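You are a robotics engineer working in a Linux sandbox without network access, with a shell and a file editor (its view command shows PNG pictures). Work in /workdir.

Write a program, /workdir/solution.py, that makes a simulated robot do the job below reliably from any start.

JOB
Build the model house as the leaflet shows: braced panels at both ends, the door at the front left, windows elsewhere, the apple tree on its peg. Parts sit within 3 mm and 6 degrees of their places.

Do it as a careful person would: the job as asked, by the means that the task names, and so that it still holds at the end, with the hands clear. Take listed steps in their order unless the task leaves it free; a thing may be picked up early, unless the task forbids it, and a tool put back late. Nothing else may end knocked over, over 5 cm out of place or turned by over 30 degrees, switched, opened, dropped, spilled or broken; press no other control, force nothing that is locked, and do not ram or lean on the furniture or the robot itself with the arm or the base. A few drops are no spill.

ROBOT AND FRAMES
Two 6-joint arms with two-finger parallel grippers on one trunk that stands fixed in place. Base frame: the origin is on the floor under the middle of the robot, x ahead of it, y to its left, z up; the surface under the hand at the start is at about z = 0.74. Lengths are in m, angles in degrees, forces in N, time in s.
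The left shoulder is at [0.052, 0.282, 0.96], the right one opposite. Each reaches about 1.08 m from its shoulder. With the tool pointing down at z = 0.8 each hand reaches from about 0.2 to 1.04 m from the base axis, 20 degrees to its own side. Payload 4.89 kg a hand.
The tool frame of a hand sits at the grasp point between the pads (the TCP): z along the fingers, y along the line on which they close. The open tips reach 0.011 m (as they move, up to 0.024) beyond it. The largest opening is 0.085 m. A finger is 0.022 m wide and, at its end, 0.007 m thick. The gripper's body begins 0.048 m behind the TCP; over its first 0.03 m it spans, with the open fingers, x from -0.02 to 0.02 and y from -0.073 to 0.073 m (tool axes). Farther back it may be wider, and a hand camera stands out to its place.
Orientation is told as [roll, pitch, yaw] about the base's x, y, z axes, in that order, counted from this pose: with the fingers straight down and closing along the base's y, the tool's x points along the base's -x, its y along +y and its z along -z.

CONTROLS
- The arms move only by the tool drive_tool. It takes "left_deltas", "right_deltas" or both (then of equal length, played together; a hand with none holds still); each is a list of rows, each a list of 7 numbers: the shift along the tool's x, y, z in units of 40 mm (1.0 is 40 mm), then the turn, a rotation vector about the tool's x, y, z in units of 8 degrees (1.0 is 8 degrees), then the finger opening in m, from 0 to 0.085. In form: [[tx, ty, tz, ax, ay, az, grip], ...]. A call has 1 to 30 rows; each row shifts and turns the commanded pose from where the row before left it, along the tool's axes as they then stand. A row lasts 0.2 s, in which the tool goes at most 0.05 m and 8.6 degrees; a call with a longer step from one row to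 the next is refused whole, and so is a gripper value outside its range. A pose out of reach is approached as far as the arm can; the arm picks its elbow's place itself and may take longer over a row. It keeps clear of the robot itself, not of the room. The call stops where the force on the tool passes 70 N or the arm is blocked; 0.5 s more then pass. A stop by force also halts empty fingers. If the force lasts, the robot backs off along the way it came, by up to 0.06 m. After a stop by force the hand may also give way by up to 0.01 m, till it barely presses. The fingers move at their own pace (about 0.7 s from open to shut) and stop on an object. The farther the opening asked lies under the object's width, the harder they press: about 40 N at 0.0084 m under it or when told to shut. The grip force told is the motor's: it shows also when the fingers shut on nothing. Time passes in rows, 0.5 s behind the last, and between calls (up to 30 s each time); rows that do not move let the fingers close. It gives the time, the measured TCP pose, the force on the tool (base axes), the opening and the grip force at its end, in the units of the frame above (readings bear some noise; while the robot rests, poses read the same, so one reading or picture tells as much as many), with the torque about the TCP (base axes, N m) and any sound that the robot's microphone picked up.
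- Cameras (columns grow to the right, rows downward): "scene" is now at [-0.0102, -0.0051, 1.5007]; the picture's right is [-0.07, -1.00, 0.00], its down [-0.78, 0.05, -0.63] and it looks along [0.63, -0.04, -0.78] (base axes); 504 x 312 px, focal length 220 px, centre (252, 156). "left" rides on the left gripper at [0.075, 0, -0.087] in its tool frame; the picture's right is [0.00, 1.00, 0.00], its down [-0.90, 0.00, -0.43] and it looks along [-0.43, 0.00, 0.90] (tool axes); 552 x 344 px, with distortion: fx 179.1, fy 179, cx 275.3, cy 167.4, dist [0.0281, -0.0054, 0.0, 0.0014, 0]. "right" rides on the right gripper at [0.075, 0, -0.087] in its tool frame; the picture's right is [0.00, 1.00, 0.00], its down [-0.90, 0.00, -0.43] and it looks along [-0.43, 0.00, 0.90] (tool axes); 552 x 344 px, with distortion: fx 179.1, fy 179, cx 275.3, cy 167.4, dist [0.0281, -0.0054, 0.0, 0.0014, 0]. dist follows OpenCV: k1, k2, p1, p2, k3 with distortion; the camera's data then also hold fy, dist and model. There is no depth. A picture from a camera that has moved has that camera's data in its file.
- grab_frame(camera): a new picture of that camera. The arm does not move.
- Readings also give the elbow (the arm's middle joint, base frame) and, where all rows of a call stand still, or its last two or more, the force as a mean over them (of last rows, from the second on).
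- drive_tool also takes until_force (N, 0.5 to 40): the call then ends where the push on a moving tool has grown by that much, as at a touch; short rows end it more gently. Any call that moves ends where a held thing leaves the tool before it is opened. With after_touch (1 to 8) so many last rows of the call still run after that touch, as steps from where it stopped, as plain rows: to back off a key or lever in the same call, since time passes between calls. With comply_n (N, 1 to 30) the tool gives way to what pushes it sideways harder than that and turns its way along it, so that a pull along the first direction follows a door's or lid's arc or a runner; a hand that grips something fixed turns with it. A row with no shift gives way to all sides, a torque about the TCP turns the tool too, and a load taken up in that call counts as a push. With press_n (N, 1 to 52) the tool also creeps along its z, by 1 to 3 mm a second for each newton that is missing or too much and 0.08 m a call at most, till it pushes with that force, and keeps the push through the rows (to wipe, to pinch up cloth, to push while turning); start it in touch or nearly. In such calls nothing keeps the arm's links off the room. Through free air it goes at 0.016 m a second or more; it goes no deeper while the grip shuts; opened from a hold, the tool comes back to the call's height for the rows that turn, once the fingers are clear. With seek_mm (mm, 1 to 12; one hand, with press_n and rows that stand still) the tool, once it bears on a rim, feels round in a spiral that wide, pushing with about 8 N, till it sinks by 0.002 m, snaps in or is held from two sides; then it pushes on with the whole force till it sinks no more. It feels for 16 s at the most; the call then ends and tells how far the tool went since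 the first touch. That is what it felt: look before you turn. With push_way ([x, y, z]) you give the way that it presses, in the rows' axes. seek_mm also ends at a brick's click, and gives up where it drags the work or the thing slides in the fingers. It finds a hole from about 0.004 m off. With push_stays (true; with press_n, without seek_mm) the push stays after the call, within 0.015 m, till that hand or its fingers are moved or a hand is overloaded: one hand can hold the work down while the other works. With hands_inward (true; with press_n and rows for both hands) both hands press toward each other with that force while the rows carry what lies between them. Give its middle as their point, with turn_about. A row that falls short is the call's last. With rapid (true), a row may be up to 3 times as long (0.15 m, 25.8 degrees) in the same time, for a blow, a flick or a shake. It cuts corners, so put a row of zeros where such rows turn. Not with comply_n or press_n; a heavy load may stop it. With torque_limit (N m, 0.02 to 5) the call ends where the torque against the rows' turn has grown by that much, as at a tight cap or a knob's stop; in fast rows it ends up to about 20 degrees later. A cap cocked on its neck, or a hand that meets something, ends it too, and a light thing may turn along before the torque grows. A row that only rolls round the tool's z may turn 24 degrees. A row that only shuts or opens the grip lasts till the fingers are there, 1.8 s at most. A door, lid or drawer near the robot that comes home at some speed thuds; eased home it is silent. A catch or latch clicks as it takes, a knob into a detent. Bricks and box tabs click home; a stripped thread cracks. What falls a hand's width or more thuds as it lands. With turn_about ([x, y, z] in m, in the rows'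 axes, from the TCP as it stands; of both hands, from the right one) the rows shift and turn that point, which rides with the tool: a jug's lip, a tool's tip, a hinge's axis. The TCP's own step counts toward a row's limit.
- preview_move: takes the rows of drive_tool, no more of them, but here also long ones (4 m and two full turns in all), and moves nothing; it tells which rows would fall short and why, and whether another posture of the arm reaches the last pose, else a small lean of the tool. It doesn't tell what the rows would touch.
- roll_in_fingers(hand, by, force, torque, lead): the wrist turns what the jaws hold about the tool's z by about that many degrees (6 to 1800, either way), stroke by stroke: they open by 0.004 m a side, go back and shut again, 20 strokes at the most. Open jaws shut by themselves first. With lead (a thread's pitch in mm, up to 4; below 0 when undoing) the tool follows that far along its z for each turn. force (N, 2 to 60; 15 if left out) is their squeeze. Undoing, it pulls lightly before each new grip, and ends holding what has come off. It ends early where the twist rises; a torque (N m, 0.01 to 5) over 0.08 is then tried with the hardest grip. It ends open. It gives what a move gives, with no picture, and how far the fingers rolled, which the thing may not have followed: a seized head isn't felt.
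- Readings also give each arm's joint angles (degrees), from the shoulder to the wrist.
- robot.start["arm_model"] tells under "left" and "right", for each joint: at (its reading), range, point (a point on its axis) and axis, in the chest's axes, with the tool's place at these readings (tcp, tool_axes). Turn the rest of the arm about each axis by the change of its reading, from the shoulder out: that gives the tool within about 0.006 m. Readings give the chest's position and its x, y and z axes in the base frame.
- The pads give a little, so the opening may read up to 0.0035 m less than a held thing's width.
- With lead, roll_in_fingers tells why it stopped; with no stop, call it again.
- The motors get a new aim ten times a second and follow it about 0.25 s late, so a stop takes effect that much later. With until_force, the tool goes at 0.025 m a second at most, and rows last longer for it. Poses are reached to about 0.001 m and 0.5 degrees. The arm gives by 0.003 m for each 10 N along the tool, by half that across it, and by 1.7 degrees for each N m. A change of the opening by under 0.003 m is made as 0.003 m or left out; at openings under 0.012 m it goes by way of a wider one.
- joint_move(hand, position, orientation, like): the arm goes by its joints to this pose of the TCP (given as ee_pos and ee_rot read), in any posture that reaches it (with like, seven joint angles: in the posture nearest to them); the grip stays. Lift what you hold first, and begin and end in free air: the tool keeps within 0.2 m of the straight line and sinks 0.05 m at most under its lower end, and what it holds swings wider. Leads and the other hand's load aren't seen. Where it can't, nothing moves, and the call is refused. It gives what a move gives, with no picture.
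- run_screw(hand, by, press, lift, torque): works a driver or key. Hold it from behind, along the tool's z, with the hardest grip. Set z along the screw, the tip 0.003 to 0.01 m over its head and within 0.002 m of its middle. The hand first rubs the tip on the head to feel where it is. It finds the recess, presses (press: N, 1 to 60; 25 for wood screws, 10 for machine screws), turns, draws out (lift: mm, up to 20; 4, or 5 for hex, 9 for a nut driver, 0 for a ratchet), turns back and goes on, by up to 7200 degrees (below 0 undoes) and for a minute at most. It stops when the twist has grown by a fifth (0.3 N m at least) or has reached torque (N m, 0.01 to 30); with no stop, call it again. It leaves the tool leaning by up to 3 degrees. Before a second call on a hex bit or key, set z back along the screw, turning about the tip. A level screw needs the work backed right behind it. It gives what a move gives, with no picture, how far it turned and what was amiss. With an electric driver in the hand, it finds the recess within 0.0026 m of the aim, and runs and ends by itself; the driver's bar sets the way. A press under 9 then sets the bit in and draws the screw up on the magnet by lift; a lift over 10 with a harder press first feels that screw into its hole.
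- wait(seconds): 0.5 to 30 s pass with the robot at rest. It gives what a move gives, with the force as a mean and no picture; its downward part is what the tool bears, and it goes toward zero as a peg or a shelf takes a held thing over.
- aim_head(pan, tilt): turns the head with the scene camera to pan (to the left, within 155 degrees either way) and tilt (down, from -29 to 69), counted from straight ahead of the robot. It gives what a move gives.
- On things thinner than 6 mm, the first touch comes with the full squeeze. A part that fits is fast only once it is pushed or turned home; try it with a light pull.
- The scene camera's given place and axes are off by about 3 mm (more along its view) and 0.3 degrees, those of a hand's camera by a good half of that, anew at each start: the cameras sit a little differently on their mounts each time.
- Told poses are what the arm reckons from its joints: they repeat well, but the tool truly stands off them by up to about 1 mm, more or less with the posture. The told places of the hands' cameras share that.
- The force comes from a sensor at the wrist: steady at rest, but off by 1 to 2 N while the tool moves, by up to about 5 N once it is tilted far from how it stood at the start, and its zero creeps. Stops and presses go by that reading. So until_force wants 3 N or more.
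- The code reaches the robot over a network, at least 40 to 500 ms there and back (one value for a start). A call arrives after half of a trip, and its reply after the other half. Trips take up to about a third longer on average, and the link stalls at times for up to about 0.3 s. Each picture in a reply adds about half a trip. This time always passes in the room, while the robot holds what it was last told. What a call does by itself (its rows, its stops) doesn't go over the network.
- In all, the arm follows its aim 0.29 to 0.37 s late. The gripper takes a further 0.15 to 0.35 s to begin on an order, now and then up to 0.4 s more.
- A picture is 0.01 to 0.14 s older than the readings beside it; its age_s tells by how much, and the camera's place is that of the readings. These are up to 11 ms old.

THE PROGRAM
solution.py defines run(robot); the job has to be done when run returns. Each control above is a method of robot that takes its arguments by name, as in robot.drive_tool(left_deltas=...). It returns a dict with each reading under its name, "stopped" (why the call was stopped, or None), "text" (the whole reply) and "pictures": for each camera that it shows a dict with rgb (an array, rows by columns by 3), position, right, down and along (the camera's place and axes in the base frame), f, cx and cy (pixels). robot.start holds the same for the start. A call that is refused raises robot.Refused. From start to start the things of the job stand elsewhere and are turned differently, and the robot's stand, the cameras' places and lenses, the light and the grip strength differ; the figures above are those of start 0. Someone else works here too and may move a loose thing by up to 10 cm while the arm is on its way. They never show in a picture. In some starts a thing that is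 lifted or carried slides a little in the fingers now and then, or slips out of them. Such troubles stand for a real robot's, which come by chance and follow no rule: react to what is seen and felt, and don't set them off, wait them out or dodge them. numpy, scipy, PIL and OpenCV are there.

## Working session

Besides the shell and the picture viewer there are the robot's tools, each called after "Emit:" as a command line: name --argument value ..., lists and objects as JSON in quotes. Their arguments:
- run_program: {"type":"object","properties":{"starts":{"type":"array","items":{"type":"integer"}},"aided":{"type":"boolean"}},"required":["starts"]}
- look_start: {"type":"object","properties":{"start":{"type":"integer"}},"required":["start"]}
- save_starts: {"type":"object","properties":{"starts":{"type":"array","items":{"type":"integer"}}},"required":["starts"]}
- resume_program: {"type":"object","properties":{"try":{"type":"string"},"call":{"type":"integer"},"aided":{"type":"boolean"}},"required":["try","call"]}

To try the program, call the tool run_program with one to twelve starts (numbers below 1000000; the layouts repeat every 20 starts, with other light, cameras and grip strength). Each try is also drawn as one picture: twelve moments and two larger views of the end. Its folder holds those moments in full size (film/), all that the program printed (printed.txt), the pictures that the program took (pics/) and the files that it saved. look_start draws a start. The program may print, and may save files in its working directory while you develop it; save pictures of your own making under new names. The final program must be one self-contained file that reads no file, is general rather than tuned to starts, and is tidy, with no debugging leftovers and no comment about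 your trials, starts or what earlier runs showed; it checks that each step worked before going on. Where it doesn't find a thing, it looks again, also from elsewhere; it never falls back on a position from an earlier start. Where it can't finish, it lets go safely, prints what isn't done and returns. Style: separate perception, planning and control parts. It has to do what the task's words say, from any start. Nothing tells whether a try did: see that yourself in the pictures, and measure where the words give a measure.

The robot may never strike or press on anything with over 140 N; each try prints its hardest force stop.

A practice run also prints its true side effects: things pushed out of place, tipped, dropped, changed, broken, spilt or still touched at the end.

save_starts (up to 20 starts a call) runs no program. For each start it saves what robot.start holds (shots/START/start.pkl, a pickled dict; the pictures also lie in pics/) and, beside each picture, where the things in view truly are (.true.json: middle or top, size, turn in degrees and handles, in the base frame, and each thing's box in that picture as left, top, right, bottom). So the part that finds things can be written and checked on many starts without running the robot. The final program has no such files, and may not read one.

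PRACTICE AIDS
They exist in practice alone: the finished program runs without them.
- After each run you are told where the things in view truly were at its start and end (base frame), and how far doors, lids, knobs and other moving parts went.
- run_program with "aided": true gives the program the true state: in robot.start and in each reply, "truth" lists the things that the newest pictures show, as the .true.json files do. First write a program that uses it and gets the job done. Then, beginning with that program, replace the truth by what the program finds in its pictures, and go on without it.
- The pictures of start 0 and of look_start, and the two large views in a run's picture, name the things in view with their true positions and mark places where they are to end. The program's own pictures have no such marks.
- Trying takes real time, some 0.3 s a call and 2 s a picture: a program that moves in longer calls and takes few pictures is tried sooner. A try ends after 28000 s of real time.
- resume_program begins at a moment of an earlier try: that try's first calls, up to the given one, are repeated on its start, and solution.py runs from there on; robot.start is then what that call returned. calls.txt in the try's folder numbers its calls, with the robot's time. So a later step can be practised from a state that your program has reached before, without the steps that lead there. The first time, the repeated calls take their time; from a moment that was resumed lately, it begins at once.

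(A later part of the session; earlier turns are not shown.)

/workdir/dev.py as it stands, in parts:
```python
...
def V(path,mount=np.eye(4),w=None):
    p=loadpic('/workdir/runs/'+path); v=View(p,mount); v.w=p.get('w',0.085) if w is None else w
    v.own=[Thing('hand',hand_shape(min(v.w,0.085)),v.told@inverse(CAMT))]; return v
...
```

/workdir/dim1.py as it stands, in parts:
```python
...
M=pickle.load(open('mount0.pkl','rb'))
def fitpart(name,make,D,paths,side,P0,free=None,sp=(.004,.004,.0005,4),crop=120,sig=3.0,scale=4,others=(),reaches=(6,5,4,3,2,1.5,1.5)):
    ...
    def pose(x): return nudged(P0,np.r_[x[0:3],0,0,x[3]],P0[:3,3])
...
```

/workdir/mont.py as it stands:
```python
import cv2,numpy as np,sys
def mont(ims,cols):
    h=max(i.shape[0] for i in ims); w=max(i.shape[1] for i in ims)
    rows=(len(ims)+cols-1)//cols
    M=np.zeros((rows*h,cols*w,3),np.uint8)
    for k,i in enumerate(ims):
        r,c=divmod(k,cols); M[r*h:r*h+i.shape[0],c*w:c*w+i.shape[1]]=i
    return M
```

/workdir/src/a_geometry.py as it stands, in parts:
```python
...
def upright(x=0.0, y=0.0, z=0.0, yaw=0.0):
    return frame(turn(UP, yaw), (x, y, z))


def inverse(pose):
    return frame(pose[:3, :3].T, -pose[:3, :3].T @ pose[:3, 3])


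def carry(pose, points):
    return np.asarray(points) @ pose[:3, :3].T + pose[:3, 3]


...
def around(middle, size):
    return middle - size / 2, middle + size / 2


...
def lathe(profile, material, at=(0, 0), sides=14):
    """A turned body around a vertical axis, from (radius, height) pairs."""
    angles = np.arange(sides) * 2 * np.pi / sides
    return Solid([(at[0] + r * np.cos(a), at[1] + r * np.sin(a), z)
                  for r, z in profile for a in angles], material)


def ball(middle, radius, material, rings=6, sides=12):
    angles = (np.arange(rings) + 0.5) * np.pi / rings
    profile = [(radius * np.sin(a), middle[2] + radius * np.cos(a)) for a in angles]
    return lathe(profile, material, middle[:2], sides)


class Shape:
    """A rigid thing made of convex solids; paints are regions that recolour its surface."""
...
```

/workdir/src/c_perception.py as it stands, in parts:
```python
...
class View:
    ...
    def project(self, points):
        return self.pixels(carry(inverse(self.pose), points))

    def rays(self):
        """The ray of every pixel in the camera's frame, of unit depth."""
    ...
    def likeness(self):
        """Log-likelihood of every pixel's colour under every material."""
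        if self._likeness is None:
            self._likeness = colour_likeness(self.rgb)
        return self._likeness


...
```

View /workdir/v/a.png

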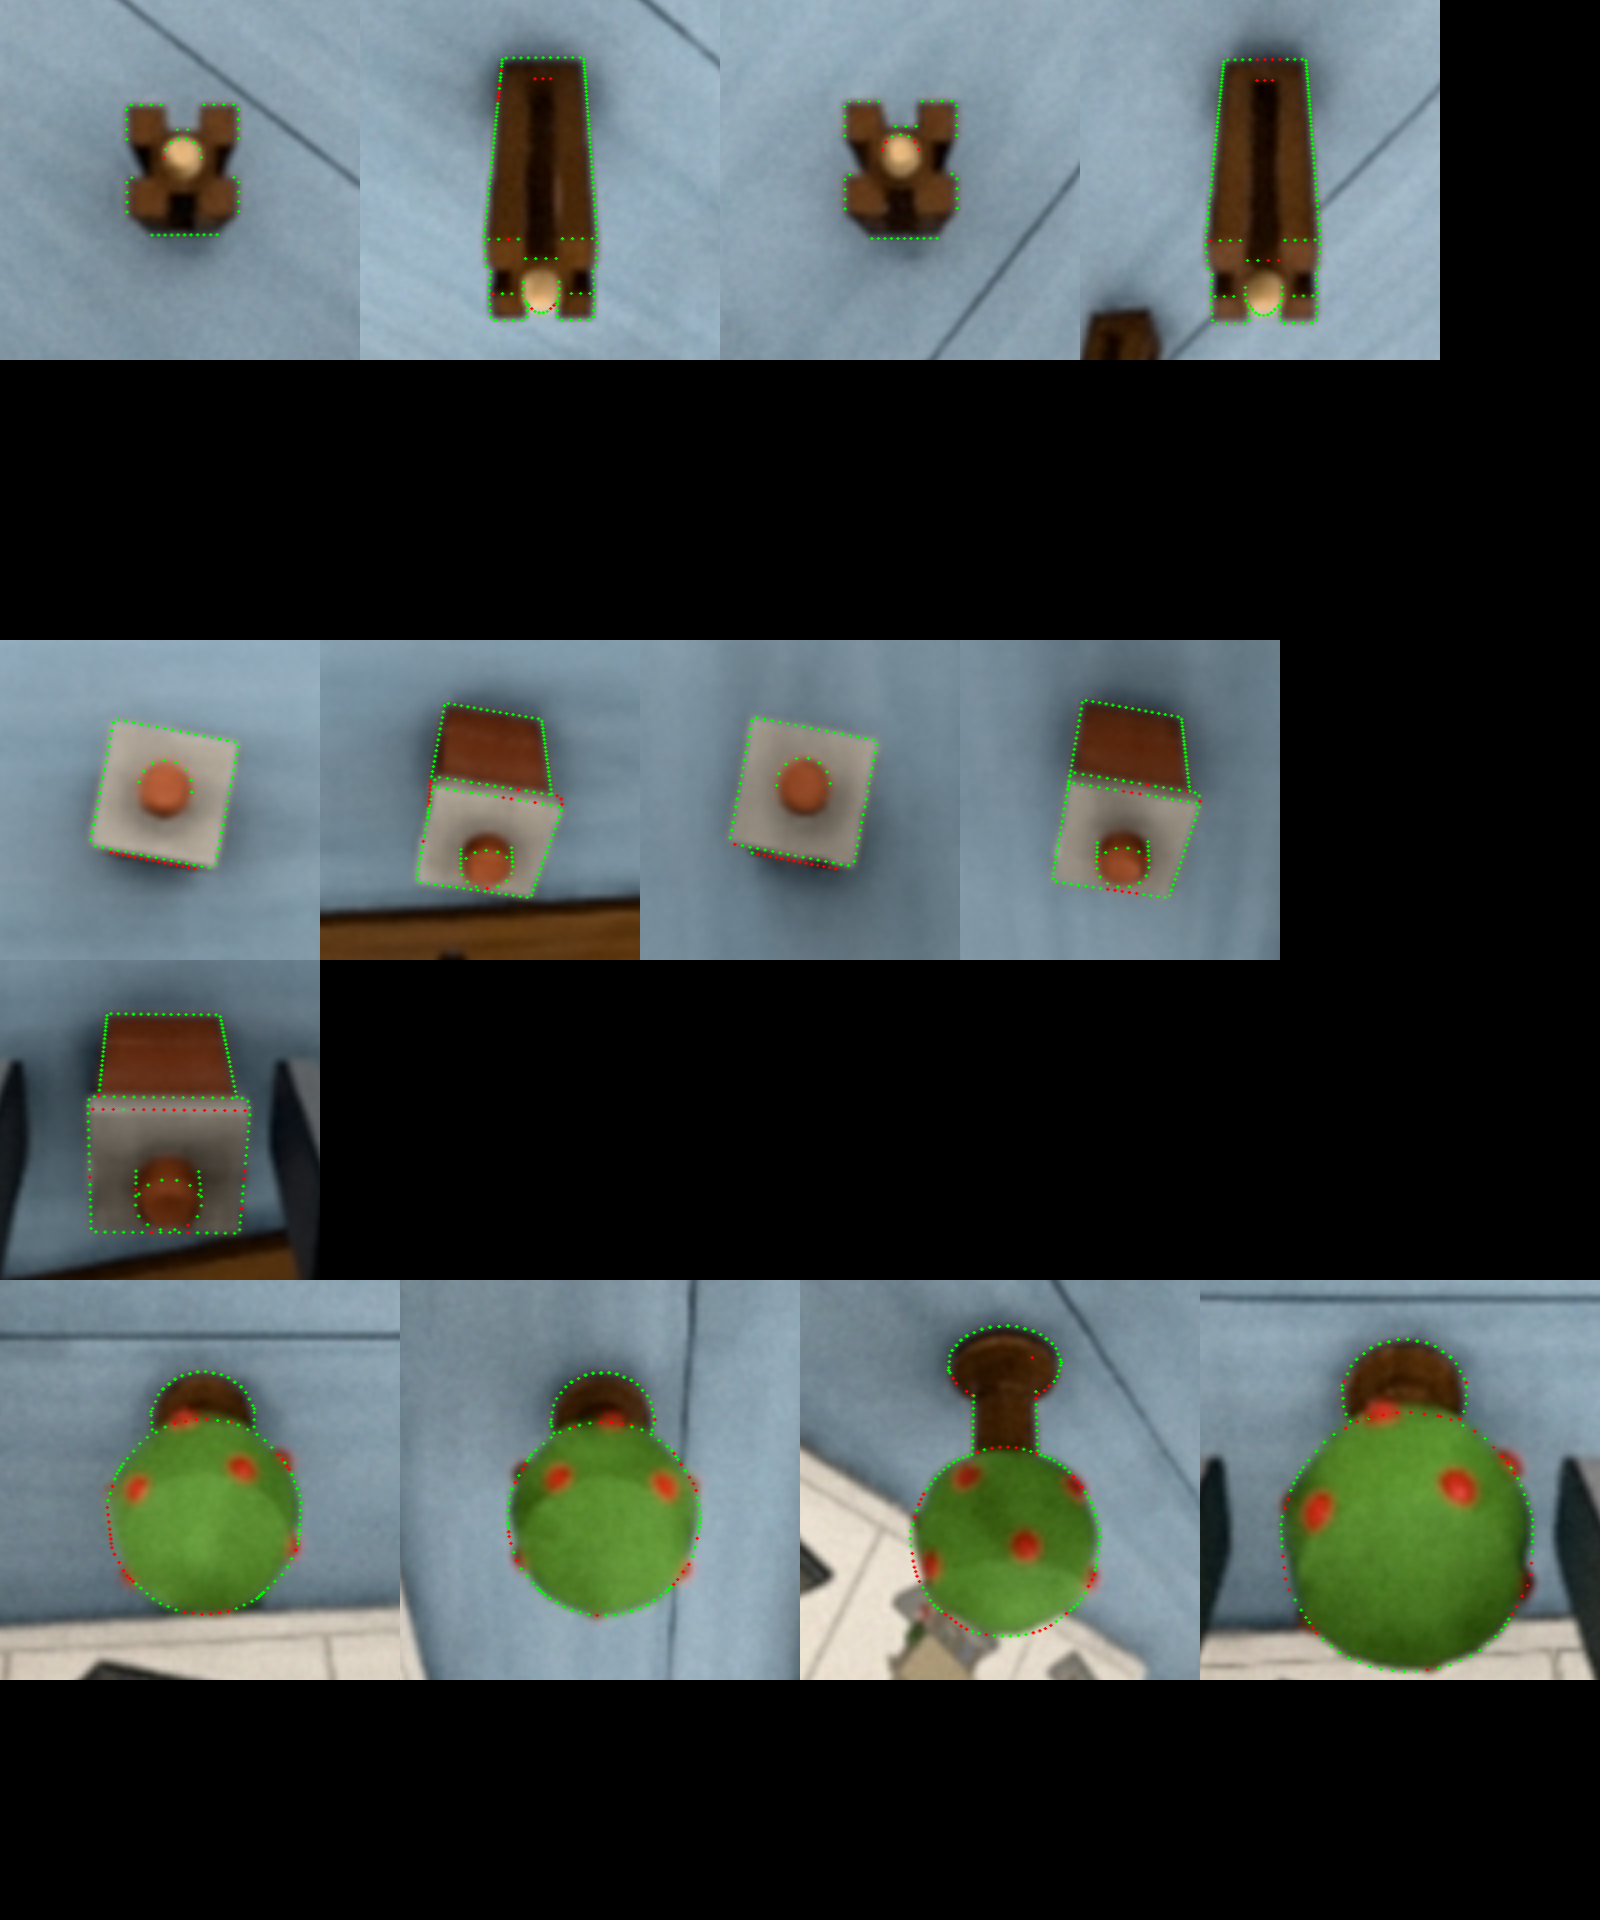

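View /workdir/v/fit_ridge.png

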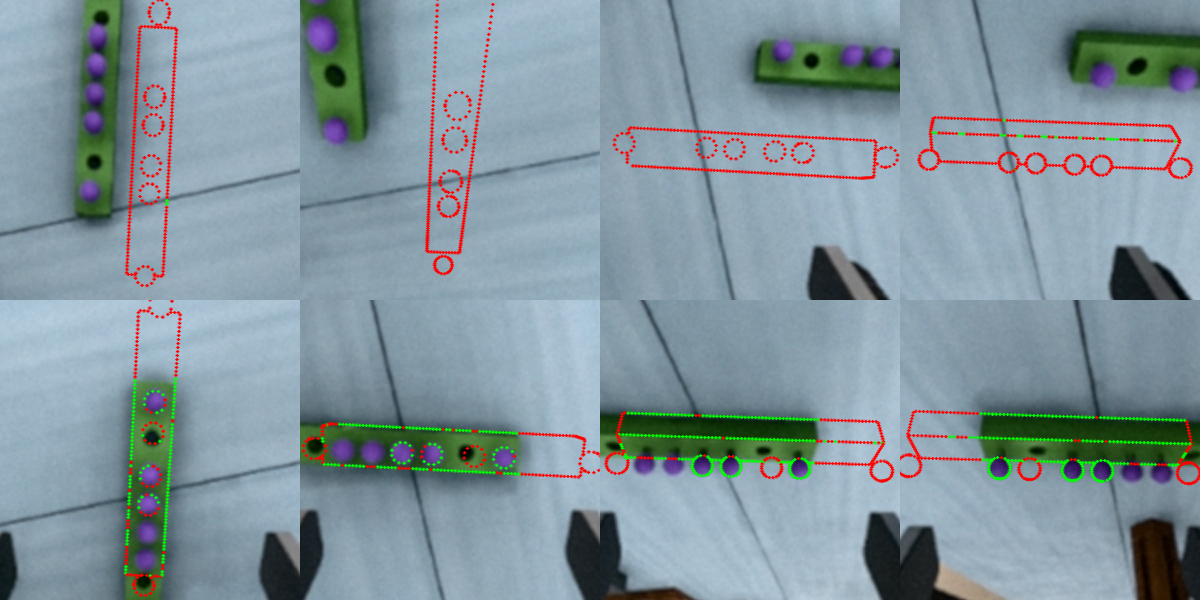

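```bash
cd /workdir; cat > dim2.py <<'E'
from dim1 import *
for p in [f'004_start0/ridge{i}' for i in range(4)]+[f'007_start0/ridge{i}' for i in range(4)]+['004_start0/post0','007_start0/calright0']:
    v=V(p,M['right']); L=v.likeness().argmax(2); m=(L==PURPLE)
    ys,xs=np.nonzero(m); 
    if len(ys)==0: continue
    r=v.rays()[ys,xs]@v.pose[:3,:3].T; q=v.pose[:3,3]+r*((0.76-v.pose[2,3])/r[:,2])[:,None]
    print(p,len(ys),np.median(q,0)*1000)
E
python dim2.py; grep -i -n "moved\|place\|side" runs/004_start0/printed.txt runs/007_start0/printed.txt | head
```

```text
004_start0/ridge0 428 [348.02 -75.57 760.  ]
004_start0/ridge1 648 [326.21 -86.43 760.  ]
004_start0/ridge2 470 [318.93 -84.   760.  ]
004_start0/ridge3 679 [315.93 -83.64 760.  ]
007_start0/ridge0 414 [404.96 -65.3  760.  ]
007_start0/ridge1 471 [410.84 -66.02 760.  ]
007_start0/ridge2 341 [411.65 -66.05 760.  ]
007_start0/ridge3 313 [410.88 -66.92 760.  ]
004_start0/post0 166 [393.46 -62.73 760.  ]
007_start0/calright0 73 [416.06 -65.35 760.  ]
```

```bash
cd /workdir; cat > dim2.py <<'E'
from dim1 import *
r4=lambda n,k=4:[f'004_start0/{n}{i}' for i in range(k)]
fitpart('ridge',ridge,dict(x=55,y=8,t=11,a=6,b=18,c=48,r=4.5,z=20),[f'007_start0/ridge{i}' for i in range(4)],'right',upright(.411,-.066,.74,-15),crop=150,scale=3)
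def tree(fr,r,z1,r1,z2,r2):
    return Shape([lathe([(fr,0),(fr,4)],TIMBER),lathe([(r,4),(r,36)],TIMBER),ball((0,0,z1),r1,GREEN,9,18),ball((0,0,z2),r2,GREEN,9,18)])
fitpart('tree',tree,dict(fr=13,r=8,z1=46,r1=20,z2=56,r2=16),[f'007_start0/tree{i}' for i in range(3)]+['007_start0/treeopen'],'right',upright(.7705,-.089,.74,0),crop=100)
def rack(x,y,t):
    return Shape([box(2*x,2*y,(0,t),WOOD)]+[box(around(a,51),around(b,12),(t,72),PLASTER) for a in(-45,45) for b in (-50,0,50)])
fitpart('rack',rack,dict(x=88,y=65,t=17),r4('rack')+['007_start0/panelopen'],'right',upright(.7085,-.2525,.74,-98),crop=200,scale=3)
def panel(b,t,g,z0,z1):
    return Shape([box(2*b,2*t,(z0,z1),PLASTER), box((-30.5, -b), 2*g, (z0, z1), WOOD),box((b, 30.5), 2*g, (z0,z1), WOOD)])
E
python dim2.py;  python -c "
import cv2
from mont import mont
cv2.imwrite('v/a.png',mont([cv2.imread(f'v/fit_{n}.png') for n in ['ridge','tree']],1))
"
```

```text
match 0.89 n 1178 mad 0.264 x=54.39±0.10 y=8.11±0.04 t=11.82±0.09 a=5.96±0.07 b=17.84±0.08 c=46.63±0.10 r=4.33±0.03 z=20.39±0.09
ridge [407.9  -65.4  739.34] -15.081994832346748
match 0.71 n 558 mad 0.422 fr=14.19±0.08 r=7.84±0.13 z1=51.02±0.31 r1=21.02±0.10 z2=51.54±0.26 r2=21.03±0.09
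tree [770.25 -89.16 739.53] -2.4099132370681997
match 0.54 n 3083 mad 0.650 x=89.50±0.07 y=65.75±0.07 t=17.99±0.15
rack [ 708.16 -251.98  737.27] -98.39828416991476
```

View /workdir/v/fit_rack.png

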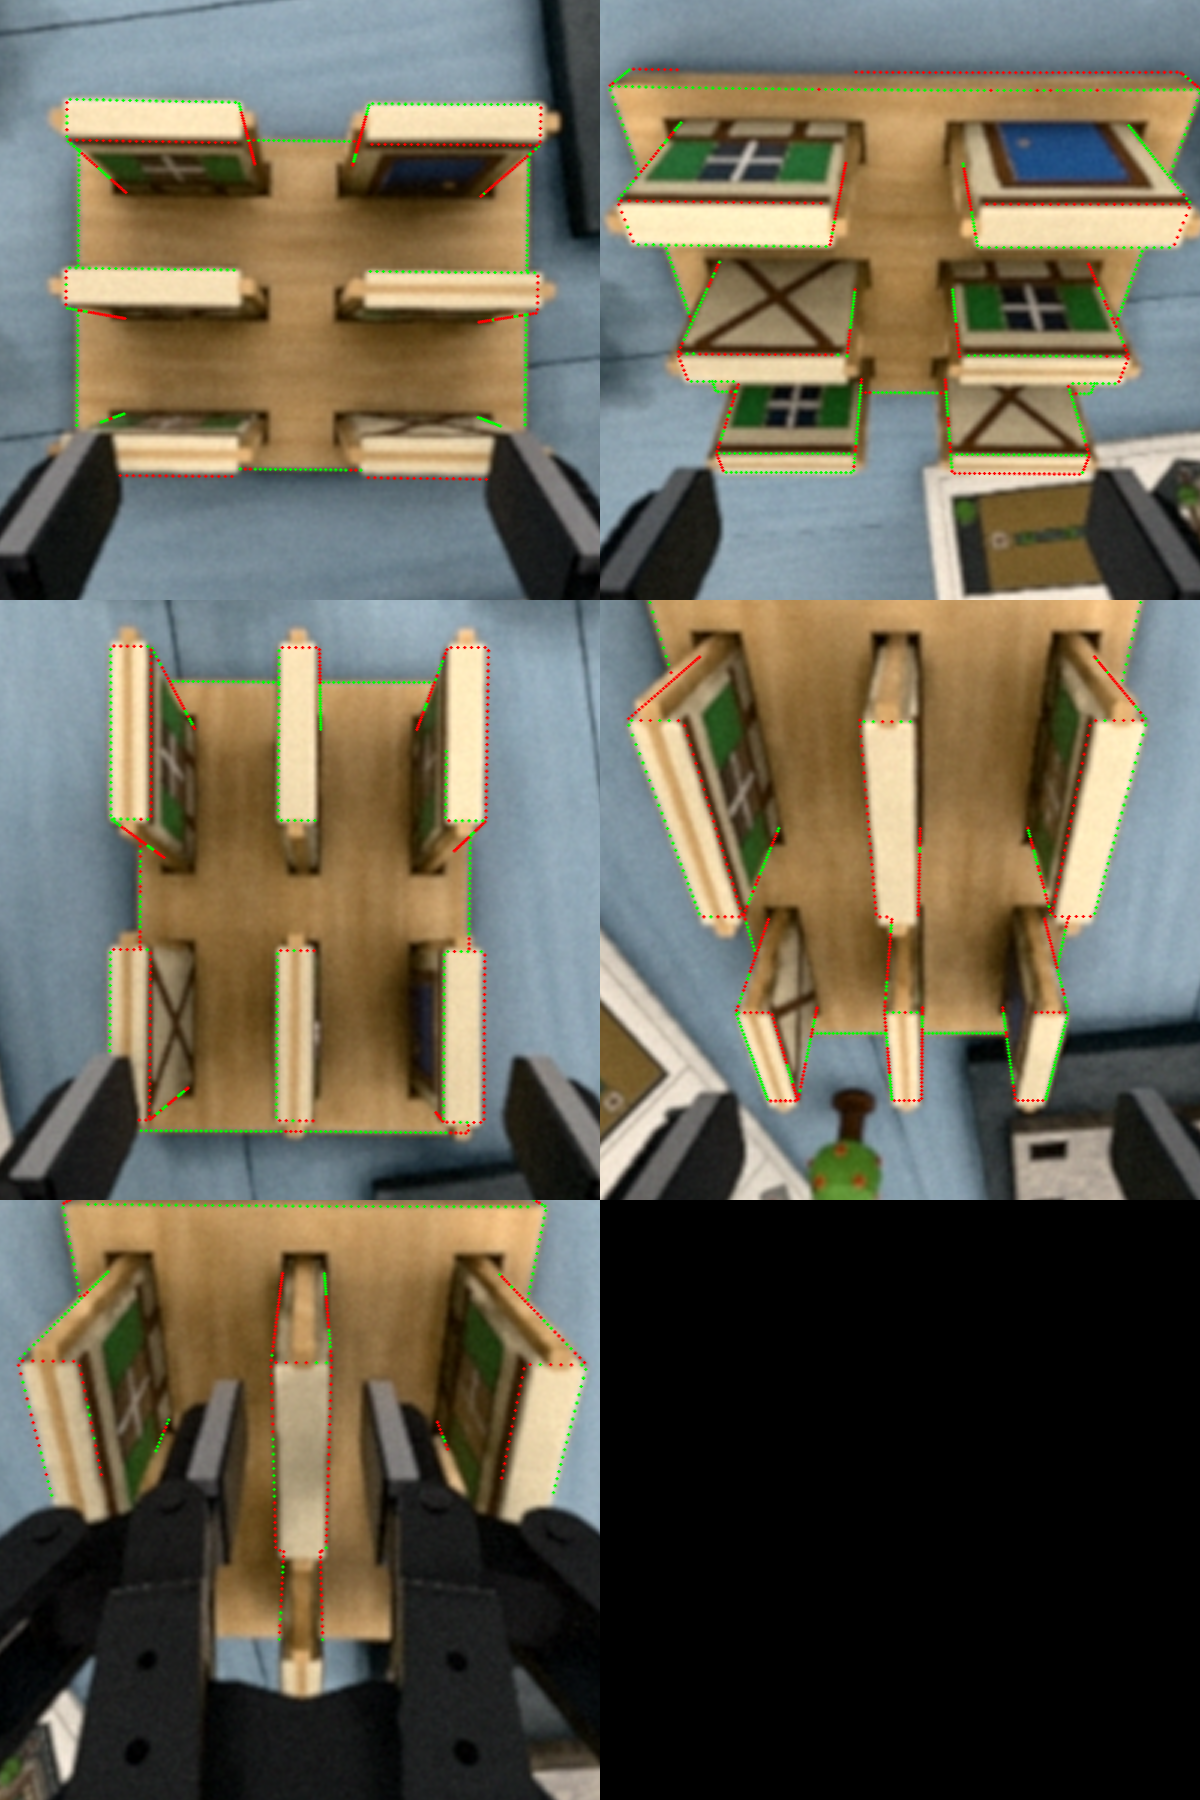

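```bash
cd /workdir; cat > dim2.py <<'E'
from dim1 import *
r4=lambda n,k=4:[f'004_start0/{n}{i}' for i in range(k)]
def rack(x,y,t,b,h,g,e,top,**o):
    S=[box(2*x,2*y,(0,t),WOOD)]
    for i,(a,c) in enumerate([(a,c) for a in(-45,45) for c in (-50,0,50)]):
        a+=o[f'a{i}']; c+=o[f'c{i}']
        S+=[box(around(a,2*b),around(c,2*h),(t,top),PLASTER),box((a-e,a-b),around(c,2*g),(t,top),WOOD),box((a+b,a+e),around(c,2*g),(t,top),WOOD)]
    return Shape(S)
D=dict(x=89,y=65,t=16,b=26,h=5.5,g=2.5,e=30.5,top=71,**{f'{k}{i}':0. for k in 'ac' for i in range(6)})
D,P=fitpart('rack',rack,D,r4('rack')+['007_start0/panelopen'],'right',upright(.7085,-.2525,.74,-98.3),crop=200,scale=3,sp=(.004,.004,.0001,4),sig=1.5)
def rect(v,pose,us,vs,f):
    U,W=np.meshgrid(us,vs); px=v.project(carry(pose,f(U,W)*MM)); return cv2.remap(v.rgb.astype(np.uint8)[:,:,::-1],px.astype(np.float32),None,cv2.INTER_CUBIC)
ims=[]
v=V('004_start0/rack1',M['right'])
for a,c in [(45,-50),(-45,-50),(45,0)]:
    ims.append(rect(v,P,np.arange(-35,35,.2),np.arange(76,2,-.2),lambda U,W:np.dstack([a+U,0*U+c-5.5,W])))
v=V('007_start0/panelside',M['left'])
cv2.imwrite('v/a.png',np.hstack(ims))
print(inverse(P)@V('004_start0/rack1',M['right']).pose)
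E
python dim2.py
```

```text
match 0.79 n 3497 mad 0.284 x=89.72±0.13 y=65.81±0.10 t=14.37±0.26 b=26.06±0.06 h=5.17±0.02 g=2.25±0.04 e=30.10±0.06 top=70.04±0.17 a0=-0.05±0.10 a1=-0.07±0.13 a2=0.21±0.12 a3=-0.13±0.09 a4=-0.18±0.13 a5=-0.05±0.09 c0=-0.16±0.08 c1=-0.30±0.08 c2=-0.49±0.11 c3=-0.16±0.08 c4=-0.28±0.06 c5=-0.46±0.09
rack [ 708.38 -251.81  740.08] -98.42015146616924
[[-1.   -0.01 -0.   -0.  ]
 [-0.01  0.71  0.71 -0.12]
 [-0.    0.71 -0.71  0.2 ]
 [ 0.    0.    0.    1.  ]]
```

View /workdir/v/a.png

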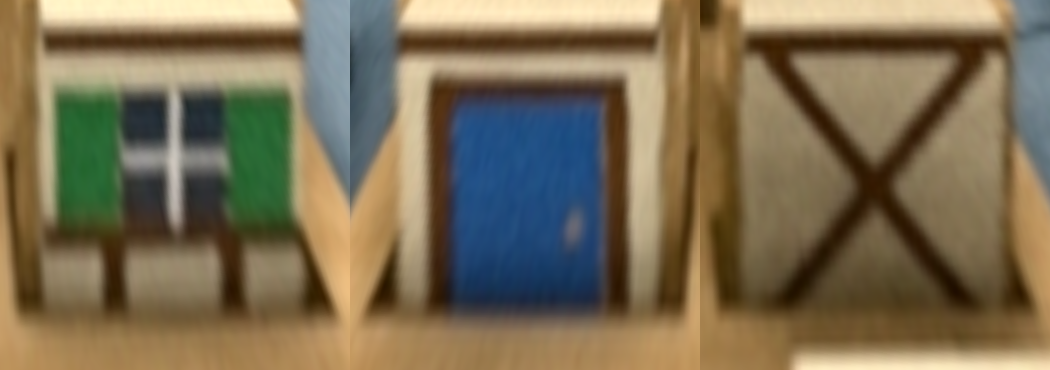

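```bash
cd /workdir; cat runs/006_start1/solution.py | sed -n '30,200p'; cat anal1.py | head -40; ls runs/006_start1; grep -n "left the tool" runs/006_start*/printed.txt runs/006_start*/calls.txt | head -20
```

```text
        return r
    def campos(s,c,R,**k): return s.go(np.array(c)-R@CAM,R,**k)
    def shot(s): return s.robot.grab_frame(camera=s.side)
def run(robot):
    import builtins
    A=Arm(robot,'right'); L=Arm(robot,'left')
    def go(A,p,R=None,grip=None,**k): return A.drive(A.rows(p,A.R if R is None else R,0.04,grip=grip),**k)
    go(L,[0.5,0.5,1.1])
    T0=robot.start['truth']; last=[T0]
    f=open('log.txt','w')
    def log(*a): print(*a,file=f,flush=True)
    def watch(i,tag):
        T=A.r['truth']
        for j,(a,b) in enumerate(zip(last[0],T)):
            if j!=i and (np.linalg.norm(np.subtract(a['centre'],b['centre']))>0.0025 or abs(a['yaw']-b['yaw'])>2): log('  MOVED',tag,j,a['name'],a['centre'],a['yaw'],'->',b['centre'],b['yaw'],b['tilt'],'tcp',A.p,A.r['clock'])
        last[0]=T
        if i is not None:
            t=T[i]; log('   ',tag,np.round(A.R.T@(np.array(t['centre'])-A.p)*1000,1),t['yaw'],t['tilt'],A.w,A.r['right_grasp_force'],A.r['stopped'],A.r['clock'],A.r.get('sound'))
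    for i in [1,2,3,4,5,6,7,9,12,14,15]:
        t=last[0][i]; log(i,t['name'])
        c=np.array(t['centre']); 
        if t['name']=='grooved post': yaw=(t['yaw']+45)%90-45; w=0.022
        elif t['name']=='gable': yaw=(t['yaw']+90+90)%180-90; w=0.014
        else: yaw=t['yaw']%180; w=0.012
        R=rpy(0,0,yaw)
        go(A,[c[0],c[1],0.9],R,grip=w+0.016); watch(None,'hover')
        t=last[0][i]; c=np.array(t['centre']); z=t['foot_top_z'][1]-(0.02 if t['name']!='gable' else 0.022)
        if t['name']=='grooved post': R=rpy(0,0,(t['yaw']+45)%90-45)
        go(A,[c[0],c[1],0.85],R); watch(None,'low')
        go(A,[c[0],c[1],z],R,until_force=6); watch(None,'down')
        p0=A.p.copy()
        A.grip=0; A.drive([[0,0,0,0,0,0,0]]); watch(i,'shut')
        go(A,[c[0],c[1],0.92],R); watch(i,'lift')
        go(A,[0.55,-0.05,0.92],R); watch(i,'carry')
        A.read(robot.wait(seconds=2)); watch(i,'wait')
        go(A,[c[0],c[1],0.92],R); watch(i,'back')
        go(A,p0+[0,0,0.02],R,until_force=6); go(A,p0-[0,0,0.002],R,until_force=6); watch(i,'set')
        A.grip=w+0.016; A.drive([[0,0,0,0,0,0,A.grip]]); watch(i,'open')
        go(A,[c[0],c[1],0.9],R); watch(None,'up')
import re,sys,numpy as np
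for s in range(6):
    print('== start',s)
    ref=None;name=''
    for l in open(f'runs/006_start{s}/log.txt'):
        if 'MOVED' in l: print(l.rstrip()[:170]); continue
        m=re.match(r'\s+(\w+) \[(.*?)\] (\S+) (\S+) (\S+) (\S+) (.*)',l)
        if not m: name=l.strip(); continue
        v=np.array([float(x) for x in m.group(2).split()])
        if m.group(1)=='shut':
            ref=v
            if name.split()[0] in('1','7','14'): print(name,l.rstrip()[:90])
            continue
        if np.abs(v-ref).max()>1.6 or float(m.group(4))>0:
            print('  ',name,m.group(1),np.round(v-ref,1),m.group(3),'tilt',m.group(4),m.group(5),m.group(6),m.group(7)[-22:]); ref=v
calls.txt
film
film.png
log.txt
pics
printed.txt
solution.py
runs/006_start1/printed.txt:3:STOP stopped in row 2 (right hand): the held thing left the tool; the commanded pose is now the measured one
runs/006_start1/printed.txt:5:STOP stopped in row 3 (right hand): the held thing left the tool; the commanded pose is now the measured one
runs/006_start1/printed.txt:10:STOP stopped in row 9 (right hand): the held thing left the tool; the commanded pose is now the measured one
runs/006_start4/printed.txt:8:STOP stopped in row 5 (right hand): the held thing left the tool; the commanded pose is now the measured one
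```

```bash
cd /workdir; python anal1.py | cut -c1-130 | grep -v shut | head -60; grep -B3 -A1 "left the tool" runs/006_start1/log.txt runs/006_start4/log.txt | cut -c1-150
```

```text
== start 0
   1 grooved post lift [ 0.4 -0.8  4.7] -142.0 tilt 1 0.022 39.8 None 11.3 None
   1 grooved post set [ 0.   0.2 -0.7] -142.0 tilt 1 0.022 40.2 the tool got 24.9 None
   3 grooved post set [0.1 0.  0. ] 83.0 tilt 1 0.022 39.3 the tool got 76.8 None
   5 grooved post open [-0.6  0.1 -2. ] 45.0 tilt 0 0.0379 0.0 None 127.7 None
   6 grooved post back [-0.1 -0.6  2.7] -151.0 tilt 0 0.022 39.8 None 147.8 None
   14 gable lift [0.  0.1 1. ] -105.0 tilt 1 0.014 39.7 None 249.1 None
== start 1
   1 grooved post lift [-0.3 -0.1  0.6] 1.0 tilt 1 0.022 29.0 None 12.1 None
   1 grooved post carry [ 0.9  0.3 -0.2] 1.0 tilt 1 0.022 28.8 None 15.7 None
   1 grooved post wait [-0.7 -0.7  0. ] 1.0 tilt 1 0.022 28.9 None 18.3 None
   1 grooved post back [-0.2  0.2  0.2] 1.0 tilt 1 0.022 29.0 None 21.9 None
   1 grooved post set [-0.1  0.  -0.7] 1.0 tilt 1 0.022 28.1 None 28.1 None
   1 grooved post open [ 1.1  0.3 -2.1] 1.0 tilt 0 0.038 0.1 None 29.4 None
   4 grooved post lift [-0.3  0.5  0.8] -31.0 tilt 1 0.022 28.7 None 90.5 None
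   4 grooved post wait [ 0.8 -1.8 -0.1] -31.0 tilt 0 0.022 28.5 None 97.8 None
   5 grooved post carry [1.  0.2 0.2] -138.0 tilt 1 0.022 29.4 None 124.6 None
   5 grooved post wait [-0.8 -0.5 -0.1] -138.0 tilt 1 0.022 28.9 None 127.2 None
   5 grooved post set [ 0.7  2.  44.9] -138.0 tilt 0 0.0 21.1 he tool got 135.4 None
   5 grooved post open [-0.1 -1.4 -1. ] -138.0 tilt 2 0.038 0.0 None 137.0 None
   6 grooved post lift [-0.2 -0.1  0.1] 32.0 tilt 1 0.022 28.9 None 146.1 None
   6 grooved post carry [ 0.2 -0.8  0.4] 32.0 tilt 1 0.022 28.7 None 149.4 None
   6 grooved post wait [0.1 0.5 0.1] 32.0 tilt 1 0.022 28.9 None 152.0 None
   6 grooved post set [ 6.3 -2.6 38.1] 37.0 tilt 3 0.0067 28.6 he tool got 160.6 None
   6 grooved post open [-0.7 -2.7 -0.1] 37.0 tilt 0 0.038 0.0 None 162.1 None
   7 braced panel lift [-0.7 -0.4 13.8] -90.0 tilt 7 0.012 28.7 None 172.6 None
   7 braced panel carry [-0.6  0.7  0. ] -90.0 tilt 8 0.012 28.3 None 175.5 None
   7 braced panel wait [0.8 0.3 0.7] -90.0 tilt 8 0.012 28.7 None 178.1 None
   7 braced panel back [-0.5 -0.7 -0.4] -90.0 tilt 7 0.012 28.9 None 181.1 None
   7 braced panel set [0.4 0.5 0.1] -90.0 tilt 10 0.012 29.3 he tool got 187.2 None
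   7 braced panel open [-1.1  0.   0.1] -90.0 tilt 10 0.028 0.2 None 188.5 None
  MOVED open 7 braced panel [0.715, -0.448, 0.784] -90.0 -> [0.708, -0.448, 0.783] -92.0 17 tcp [ 0.7643 -0.4508  0.7971] 215.0
   12 door panel back [ 96.8  17.1 123.1] 96.0 tilt 145 0.0 22.8 easured one 232.6 None
== start 2
   1 grooved post carry [0.5 0.  0.2] -17.0 tilt 1 0.022 34.9 None 12.7 None
   1 grooved post wait [ 0.  -0.4  0.1] -17.0 tilt 1 0.022 35.0 None 15.3 None
   2 grooved post carry [-0.1  0.1  0.2] -7.0 tilt 1 0.022 35.0 None 36.1 None
   2 grooved post wait [0.1 0.7 0.1] -7.0 tilt 1 0.022 34.9 None 38.6 None
   4 grooved post carry [-0.4  0.  -0.1] -171.0 tilt 1 0.022 35.1 None 82.8 None
   4 grooved post wait [ 0.7  0.4 -0.1] -171.0 tilt 1 0.022 34.7 None 85.4 None
   14 gable lift [ 0.1 -0.4  0.1] -73.0 tilt 1 0.014 35.0 None 234.2 None
   14 gable carry [0.2 0.8 0.9] -73.0 tilt 1 0.014 34.4 None 236.4 None
   14 gable wait [ 0.3 -0.8 -0.2] -73.0 tilt 1 0.014 35.0 None 238.9 None
   14 gable back [-0.2 -0.1 -0.4] -73.0 tilt 1 0.014 34.9 None 241.1 None
== start 3
   2 grooved post carry [ 0.9 -0.2  1. ] 52.0 tilt 1 0.022 27.1 None 44.3 None
   2 grooved post wait [-0.5  0.7 -0.8] 52.0 tilt 1 0.022 26.6 None 47.0 None
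   4 grooved post lift [-0.2  0.4  0.1] 72.0 tilt 1 0.022 27.3 None 100.8 None
   4 grooved post carry [-0.3  0.2  1. ] 72.0 tilt 1 0.022 26.4 None 103.4 None
   4 grooved post wait [-0.2 -0.5  0. ] 72.0 tilt 1 0.022 26.5 None 106.0 None
   4 grooved post back [ 0.4  0.2 -1.3] 72.0 tilt 1 0.022 26.7 None 108.6 None
   5 grooved post back [-0.1  0.   0.2] -30.0 tilt 1 0.022 27.0 None 138.0 None
   6 grooved post carry [ 0.1 -0.8  0.2] -119.0 tilt 1 0.022 26.7 None 161.6 None
   6 grooved post wait [ 0.1 -0.1  0.1] -119.0 tilt 1 0.022 27.1 None 164.3 None
   9 window panel lift [-0.2  0.2 -0.4] -95.0 tilt 1 0.0122 26.6 None 217.1 None
   14 gable lift [ 0.8 -0.3  0.5] -104.0 tilt 1 0.0141 26.3 None 274.6 None
   15 gable lift [0.3 0.1 0.5] -113.0 tilt 1 0.0141 27.0 None 307.1 None
   15 gable open [-0.5  0.2 -2.7] -113.0 tilt 0 0.03 0.0 None 325.6 None
== start 4
   4 grooved post back [0.  0.5 3.3] 147.0 tilt 0 0.0219 30.8 None 106.8 None
runs/006_start1/log.txt-    lift [-0.3  0.1 13.4] -90.0 0 0.012 28.4 None 225.1 None
runs/006_start1/log.txt-    carry [-0.5  0.4 12. ] -90.0 0 0.012 27.9 None 227.7 None
runs/006_start1/log.txt-    wait [ 0.1  0.5 12.2] -90.0 0 0.012 28.7 None 230.3 None
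runs/006_start1/log.txt:    back [ 96.6  17.  135.8] 96.0 145 0.0 22.8 stopped in row 9 (right hand): the held thing left the tool; the commanded pose
--
runs/006_start4/log.txt-    lift [-0.4 -0.2 13.5] -91.0 1 0.012 30.6 None 214.1 None
runs/006_start4/log.txt-    carry [-0.5 -0.3 13. ] -90.0 1 0.012 30.4 None 216.7 None
runs/006_start4/log.txt-    wait [ 0.2 -0.1 13.1] -90.0 0 0.012 30.9 None 219.6 None
runs/006_start4/log.txt:    back [-31.8  43.1 135.3] -104.0 86 0.0 25.0 stopped in row 5 (right hand): the held thing left the tool; the commanded pos
runs/006_start4/log.txt-    set [-150.4  113.2    7.4] -89.0 61 0.0 24.7 None 230.9 None
```

```bash
cd /workdir; python -c "
import pickle,json
s=pickle.load(open('shots/0/start.pkl','rb'))
print([k for k in s])
m=s['arm_model']
for k in m:
    if k in('left','right'):
        for kk,v in m[k].items():
            if isinstance(v,list) and isinstance(v[0],dict):
                for j in v: print(k,kk,j)
            else: print(k,kk,v)
    else: print(k,m[k])
print(s['left_joint angles'],s['right_joint angles'],s['left_ee_pos'],s['right_ee_pos'])
for i in (3,7): 
    s=pickle.load(open(f'shots/{i}/start.pkl','rb')); print(s['chest position'],s['chest axes'],s['left_ee_pos'],s['right_ee_pos'],s['left_ee_rot'])
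"
```

```text
['stopped', 'text', 'clock', 'left_ee_pos', 'left_ee_rot', 'left_force', 'left_moment', 'left_width', 'left_grasp_force', 'left_joint angles', 'left_elbow', 'right_ee_pos', 'right_ee_rot', 'right_force', 'right_moment', 'right_width', 'right_grasp_force', 'right_joint angles', 'right_elbow', 'chest position', 'chest axes', 'head pan, tilt', 'pictures', 'arm_model']
left at [3.36, 20.35, 0.0, 81.47, 101.83, 89.99, 3.35]
left range [[-170.0, 170.0], [-95.0, 112.0], [0.0, 0.0], [2.0, 164.0], [-66.0, 273.0], [-170.0, 170.0], [-175.0, 175.0]]
left point [[0.06, 0.42, 0.0], [0.0519, 0.2822, 0.0], [0.0519, 0.2822, 0.0], [0.2071, 0.4044, 0.3985], [0.5902, 0.3819, 0.3182], [0.5827, 0.2551, 0.3182], [0.6826, 0.2492, 0.2182]]
left axis [[0.0, 0.0, -1.0], [0.0586, 0.9983, 0.0], [0.0, 0.0, 0.0], [0.0586, 0.9983, 0.0], [-0.0586, -0.9983, 0.0], [0.9983, -0.0586, 0.0003], [-0.0003, 0.0001, 1.0]]
left slides [False, False, False, False, False, False, False]
left tcp [0.6826, 0.2492, 0.0762]
left tool_axes [[-1.0, 0.0001, -0.0003], [0.0001, 1.0, -0.0001], [0.0003, -0.0001, -1.0]]
right at [8.61, -0.42, 0.0, 100.46, 100.18, 90.11, 8.55]
right range [[-170.0, 170.0], [-95.0, 112.0], [0.0, 0.0], [2.0, 164.0], [-66.0, 273.0], [-170.0, 170.0], [-175.0, 175.0]]
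right point [[0.06, -0.42, 0.0], [0.0394, -0.2836, 0.0], [0.0394, -0.2836, 0.0], [0.0559, -0.4135, 0.425], [0.4375, -0.3558, 0.3566], [0.4185, -0.2302, 0.3566], [0.5176, -0.2154, 0.2569]]
right axis [[0.0, 0.0, 1.0], [-0.1496, 0.9887, 0.0], [0.0, 0.0, 0.0], [-0.1496, 0.9887, 0.0], [0.1496, -0.9887, 0.0], [-0.9887, -0.1496, -0.0024], [0.0026, -0.0015, -1.0]]
right slides [False, False, False, False, False, False, False]
right tcp [0.518, -0.2156, 0.1148]
right tool_axes [[-1.0, -0.001, -0.0026], [-0.001, 1.0, -0.0015], [0.0026, -0.0015, -1.0]]
[3.4, 20.3, 0.0, 81.5, 101.8, 90.0, 3.4] [8.6, -0.4, 0.0, 100.5, 100.2, 90.1, 8.5] [0.6826, 0.2491, 1.0361] [0.5181, -0.2157, 1.0748]
[0.0001, -0.0001, 0.9601] [[1.0, 0.0004, 0.0], [-0.0004, 1.0, 0.0], [0.0, 0.0, 1.0]] [0.5603, 0.0232, 1.0775] [0.4427, -0.4222, 1.0573] [0.0, 0.0, 0.0]
[-0.0001, 0.0, 0.9599] [[1.0, 0.0, 0.0], [0.0, 1.0, 0.0], [0.0, 0.0, 1.0]] [0.5488, 0.1143, 1.0428] [0.5243, -0.3218, 1.0854] [0.0, 0.0, 0.0]
```

```bash
cd /workdir; cat > dim2.py <<'E'
from dim1 import *
print([ (n,json.load(open(f'runs/007_start0/{n}.json')).get('w')) for n in ['treeheld','roofheld','chimheld','panelheld']])
def rect(v,pose,us,vs,f):
    U,W=np.meshgrid(us,vs); px=v.project(carry(pose,f(U,W)*MM)); return cv2.remap(v.rgb.astype(np.uint8)[:,:,::-1],px.astype(np.float32),None,cv2.INTER_CUBIC)
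ims=[]
P=upright(.5727,-.3888,.74,-104.4)
for k in range(4):
    v=V(f'004_start0/gable{k}',M['right']); e=carry(inverse(P),v.pose[:3,3]); print(e)
    if abs(e[0])>0.06: ims.append(rect(v,P,np.arange(-55,55,.25),np.arange(66,-4,-.25),lambda U,W:np.dstack([0*U+7*np.sign(e[0]),U,W])))
def crop(p,c,s,k):
    im=cv2.imread(f'runs/{p}.png'); return cv2.resize(im[c[1]-s:c[1]+s,c[0]-s:c[0]+s],None,fx=k,fy=k,interpolation=cv2.INTER_CUBIC)
ims+=[crop('007_start0/treeunder',(276,130),55,4),crop('007_start0/chimunder',(276,140),55,4),crop('007_start0/roofunder',(276,165),85,2.6),crop('007_start0/panelside',(276,170),36,6)]
v=V('007_start0/tree2',M['right']); c=v.project(np.array([.7705,-.089,.775])).astype(int); ims.append(crop('007_start0/tree2',c,44,5))
cv2.imwrite('v/a.png',mont(ims,3))
E
python dim2.py
```

```text
[('treeheld', 0.0412), ('roofheld', 0.0181), ('chimheld', 0.0244), ('panelheld', 0.012)]
[-0.    0.02  0.21]
[-0.   -0.11  0.18]
[-0.02 -0.    0.21]
[ 0.1  -0.    0.18]
```

View /workdir/v/a.png

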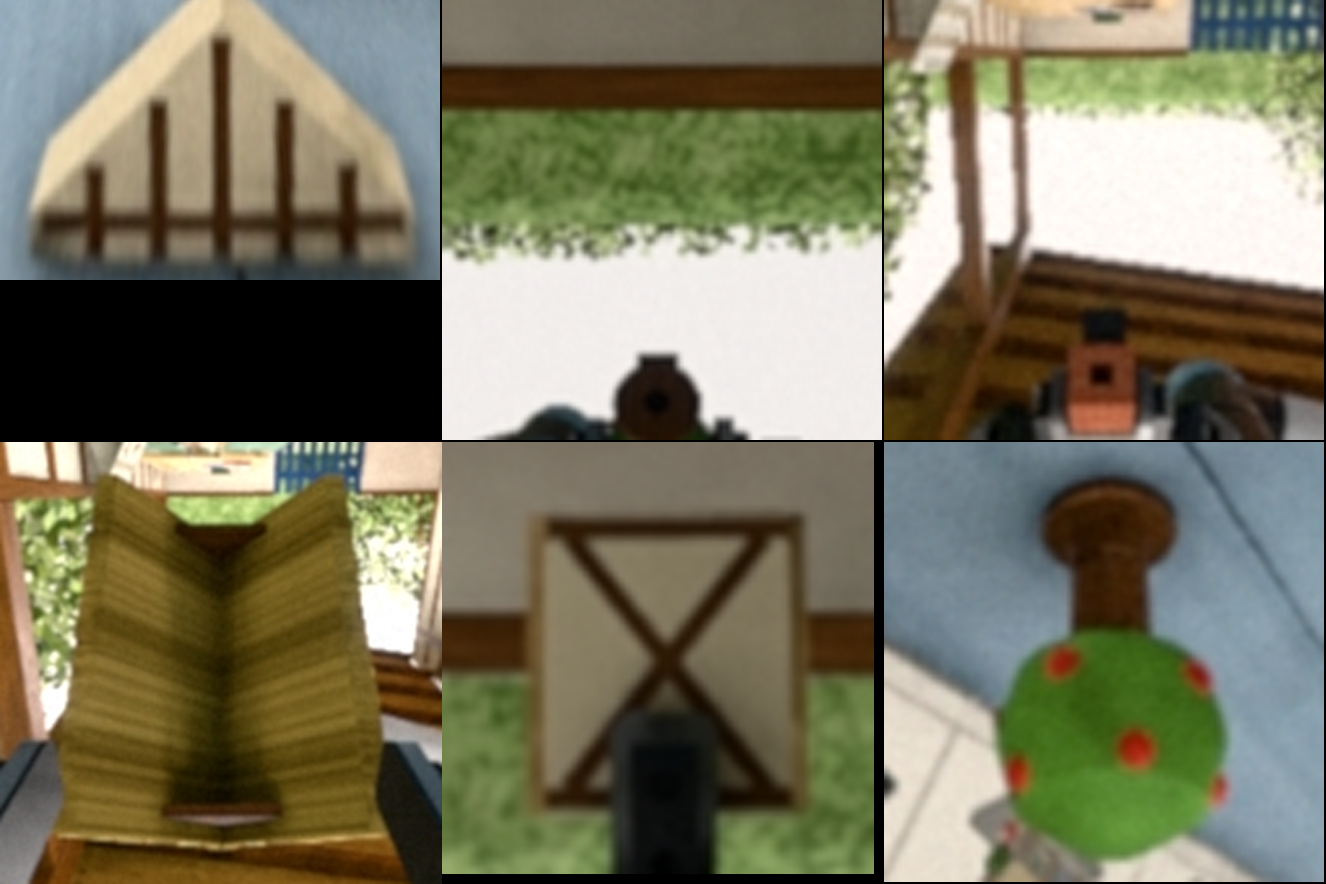

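```bash
cd /workdir; cat > dim2.py <<'E'
from dim1 import *
def ell(z,r,h):
    a=(np.arange(9)+.5)*np.pi/9
    return lathe([(r*np.sin(t),z+h*np.cos(t)) for t in a],GREEN,sides=18)
def tree(fr,ft,r,z1,r1,h1,z2,r2):
    return Shape([lathe([(fr,0),(fr,ft)],TIMBER),lathe([(r,ft),(r,36)],TIMBER),ell(z1,r1,h1),ell(z2,r2,r2*.85)])
fitpart('tree',tree,dict(fr=13.5,ft=4,r=8,z1=48,r1=21,h1=17,z2=58,r2=16.5),[f'007_start0/tree{i}' for i in range(3)]+['007_start0/treeopen','007_start0/treeheld'],'right',upright(.7705,-.089,.74,0),crop=100,sig=1.5,scale=3,reaches=(3,2,2,1.5,1.5,1.5))
# panel height from the side view
v=V('007_start0/panelside',M['left']); h=V('007_start0/panelair',M['right']); T=h.told@inverse(CAMT); print(T)
for px in [(276-36+88/6,170-36+(516-442)/6),(276-36+360/6,170-36+(516-442)/6),(276-36+88/6,170-36+(808-442)/6),(276-36+362/6,170-36+(808-442)/6)]:
    r=cv2.remap(v.rays(),np.float32([[px]])-.42,None,cv2.INTER_LINEAR)[0,0]@v.pose[:3,:3].T; o=carry(inverse(T),v.pose[:3,3]); r=r@T[:3,:3]
    print((o+r*((np.sign(o[1])*.004-o[1])/r[1]))*1000)
E
python dim2.py
```

```text
match 0.73 n 646 mad 0.440 fr=14.58±0.09 ft=0.18±0.23 r=7.88±0.14 z1=48.90±0.31 r1=21.16±0.08 h1=17.71±0.45 z2=55.01±0.30 r2=19.69±0.14
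tree [770.28 -89.24 739.88] -0.11614440802133195
[[-1.    0.   -0.    0.5 ]
 [ 0.    1.   -0.   -0.15]
 [ 0.   -0.   -1.    1.05]
 [ 0.    0.    0.    1.  ]]
[30.16  4.   69.28]
[-28.87   4.    69.25]
[29.59  4.    6.42]
[-28.54   4.     6.41]
```

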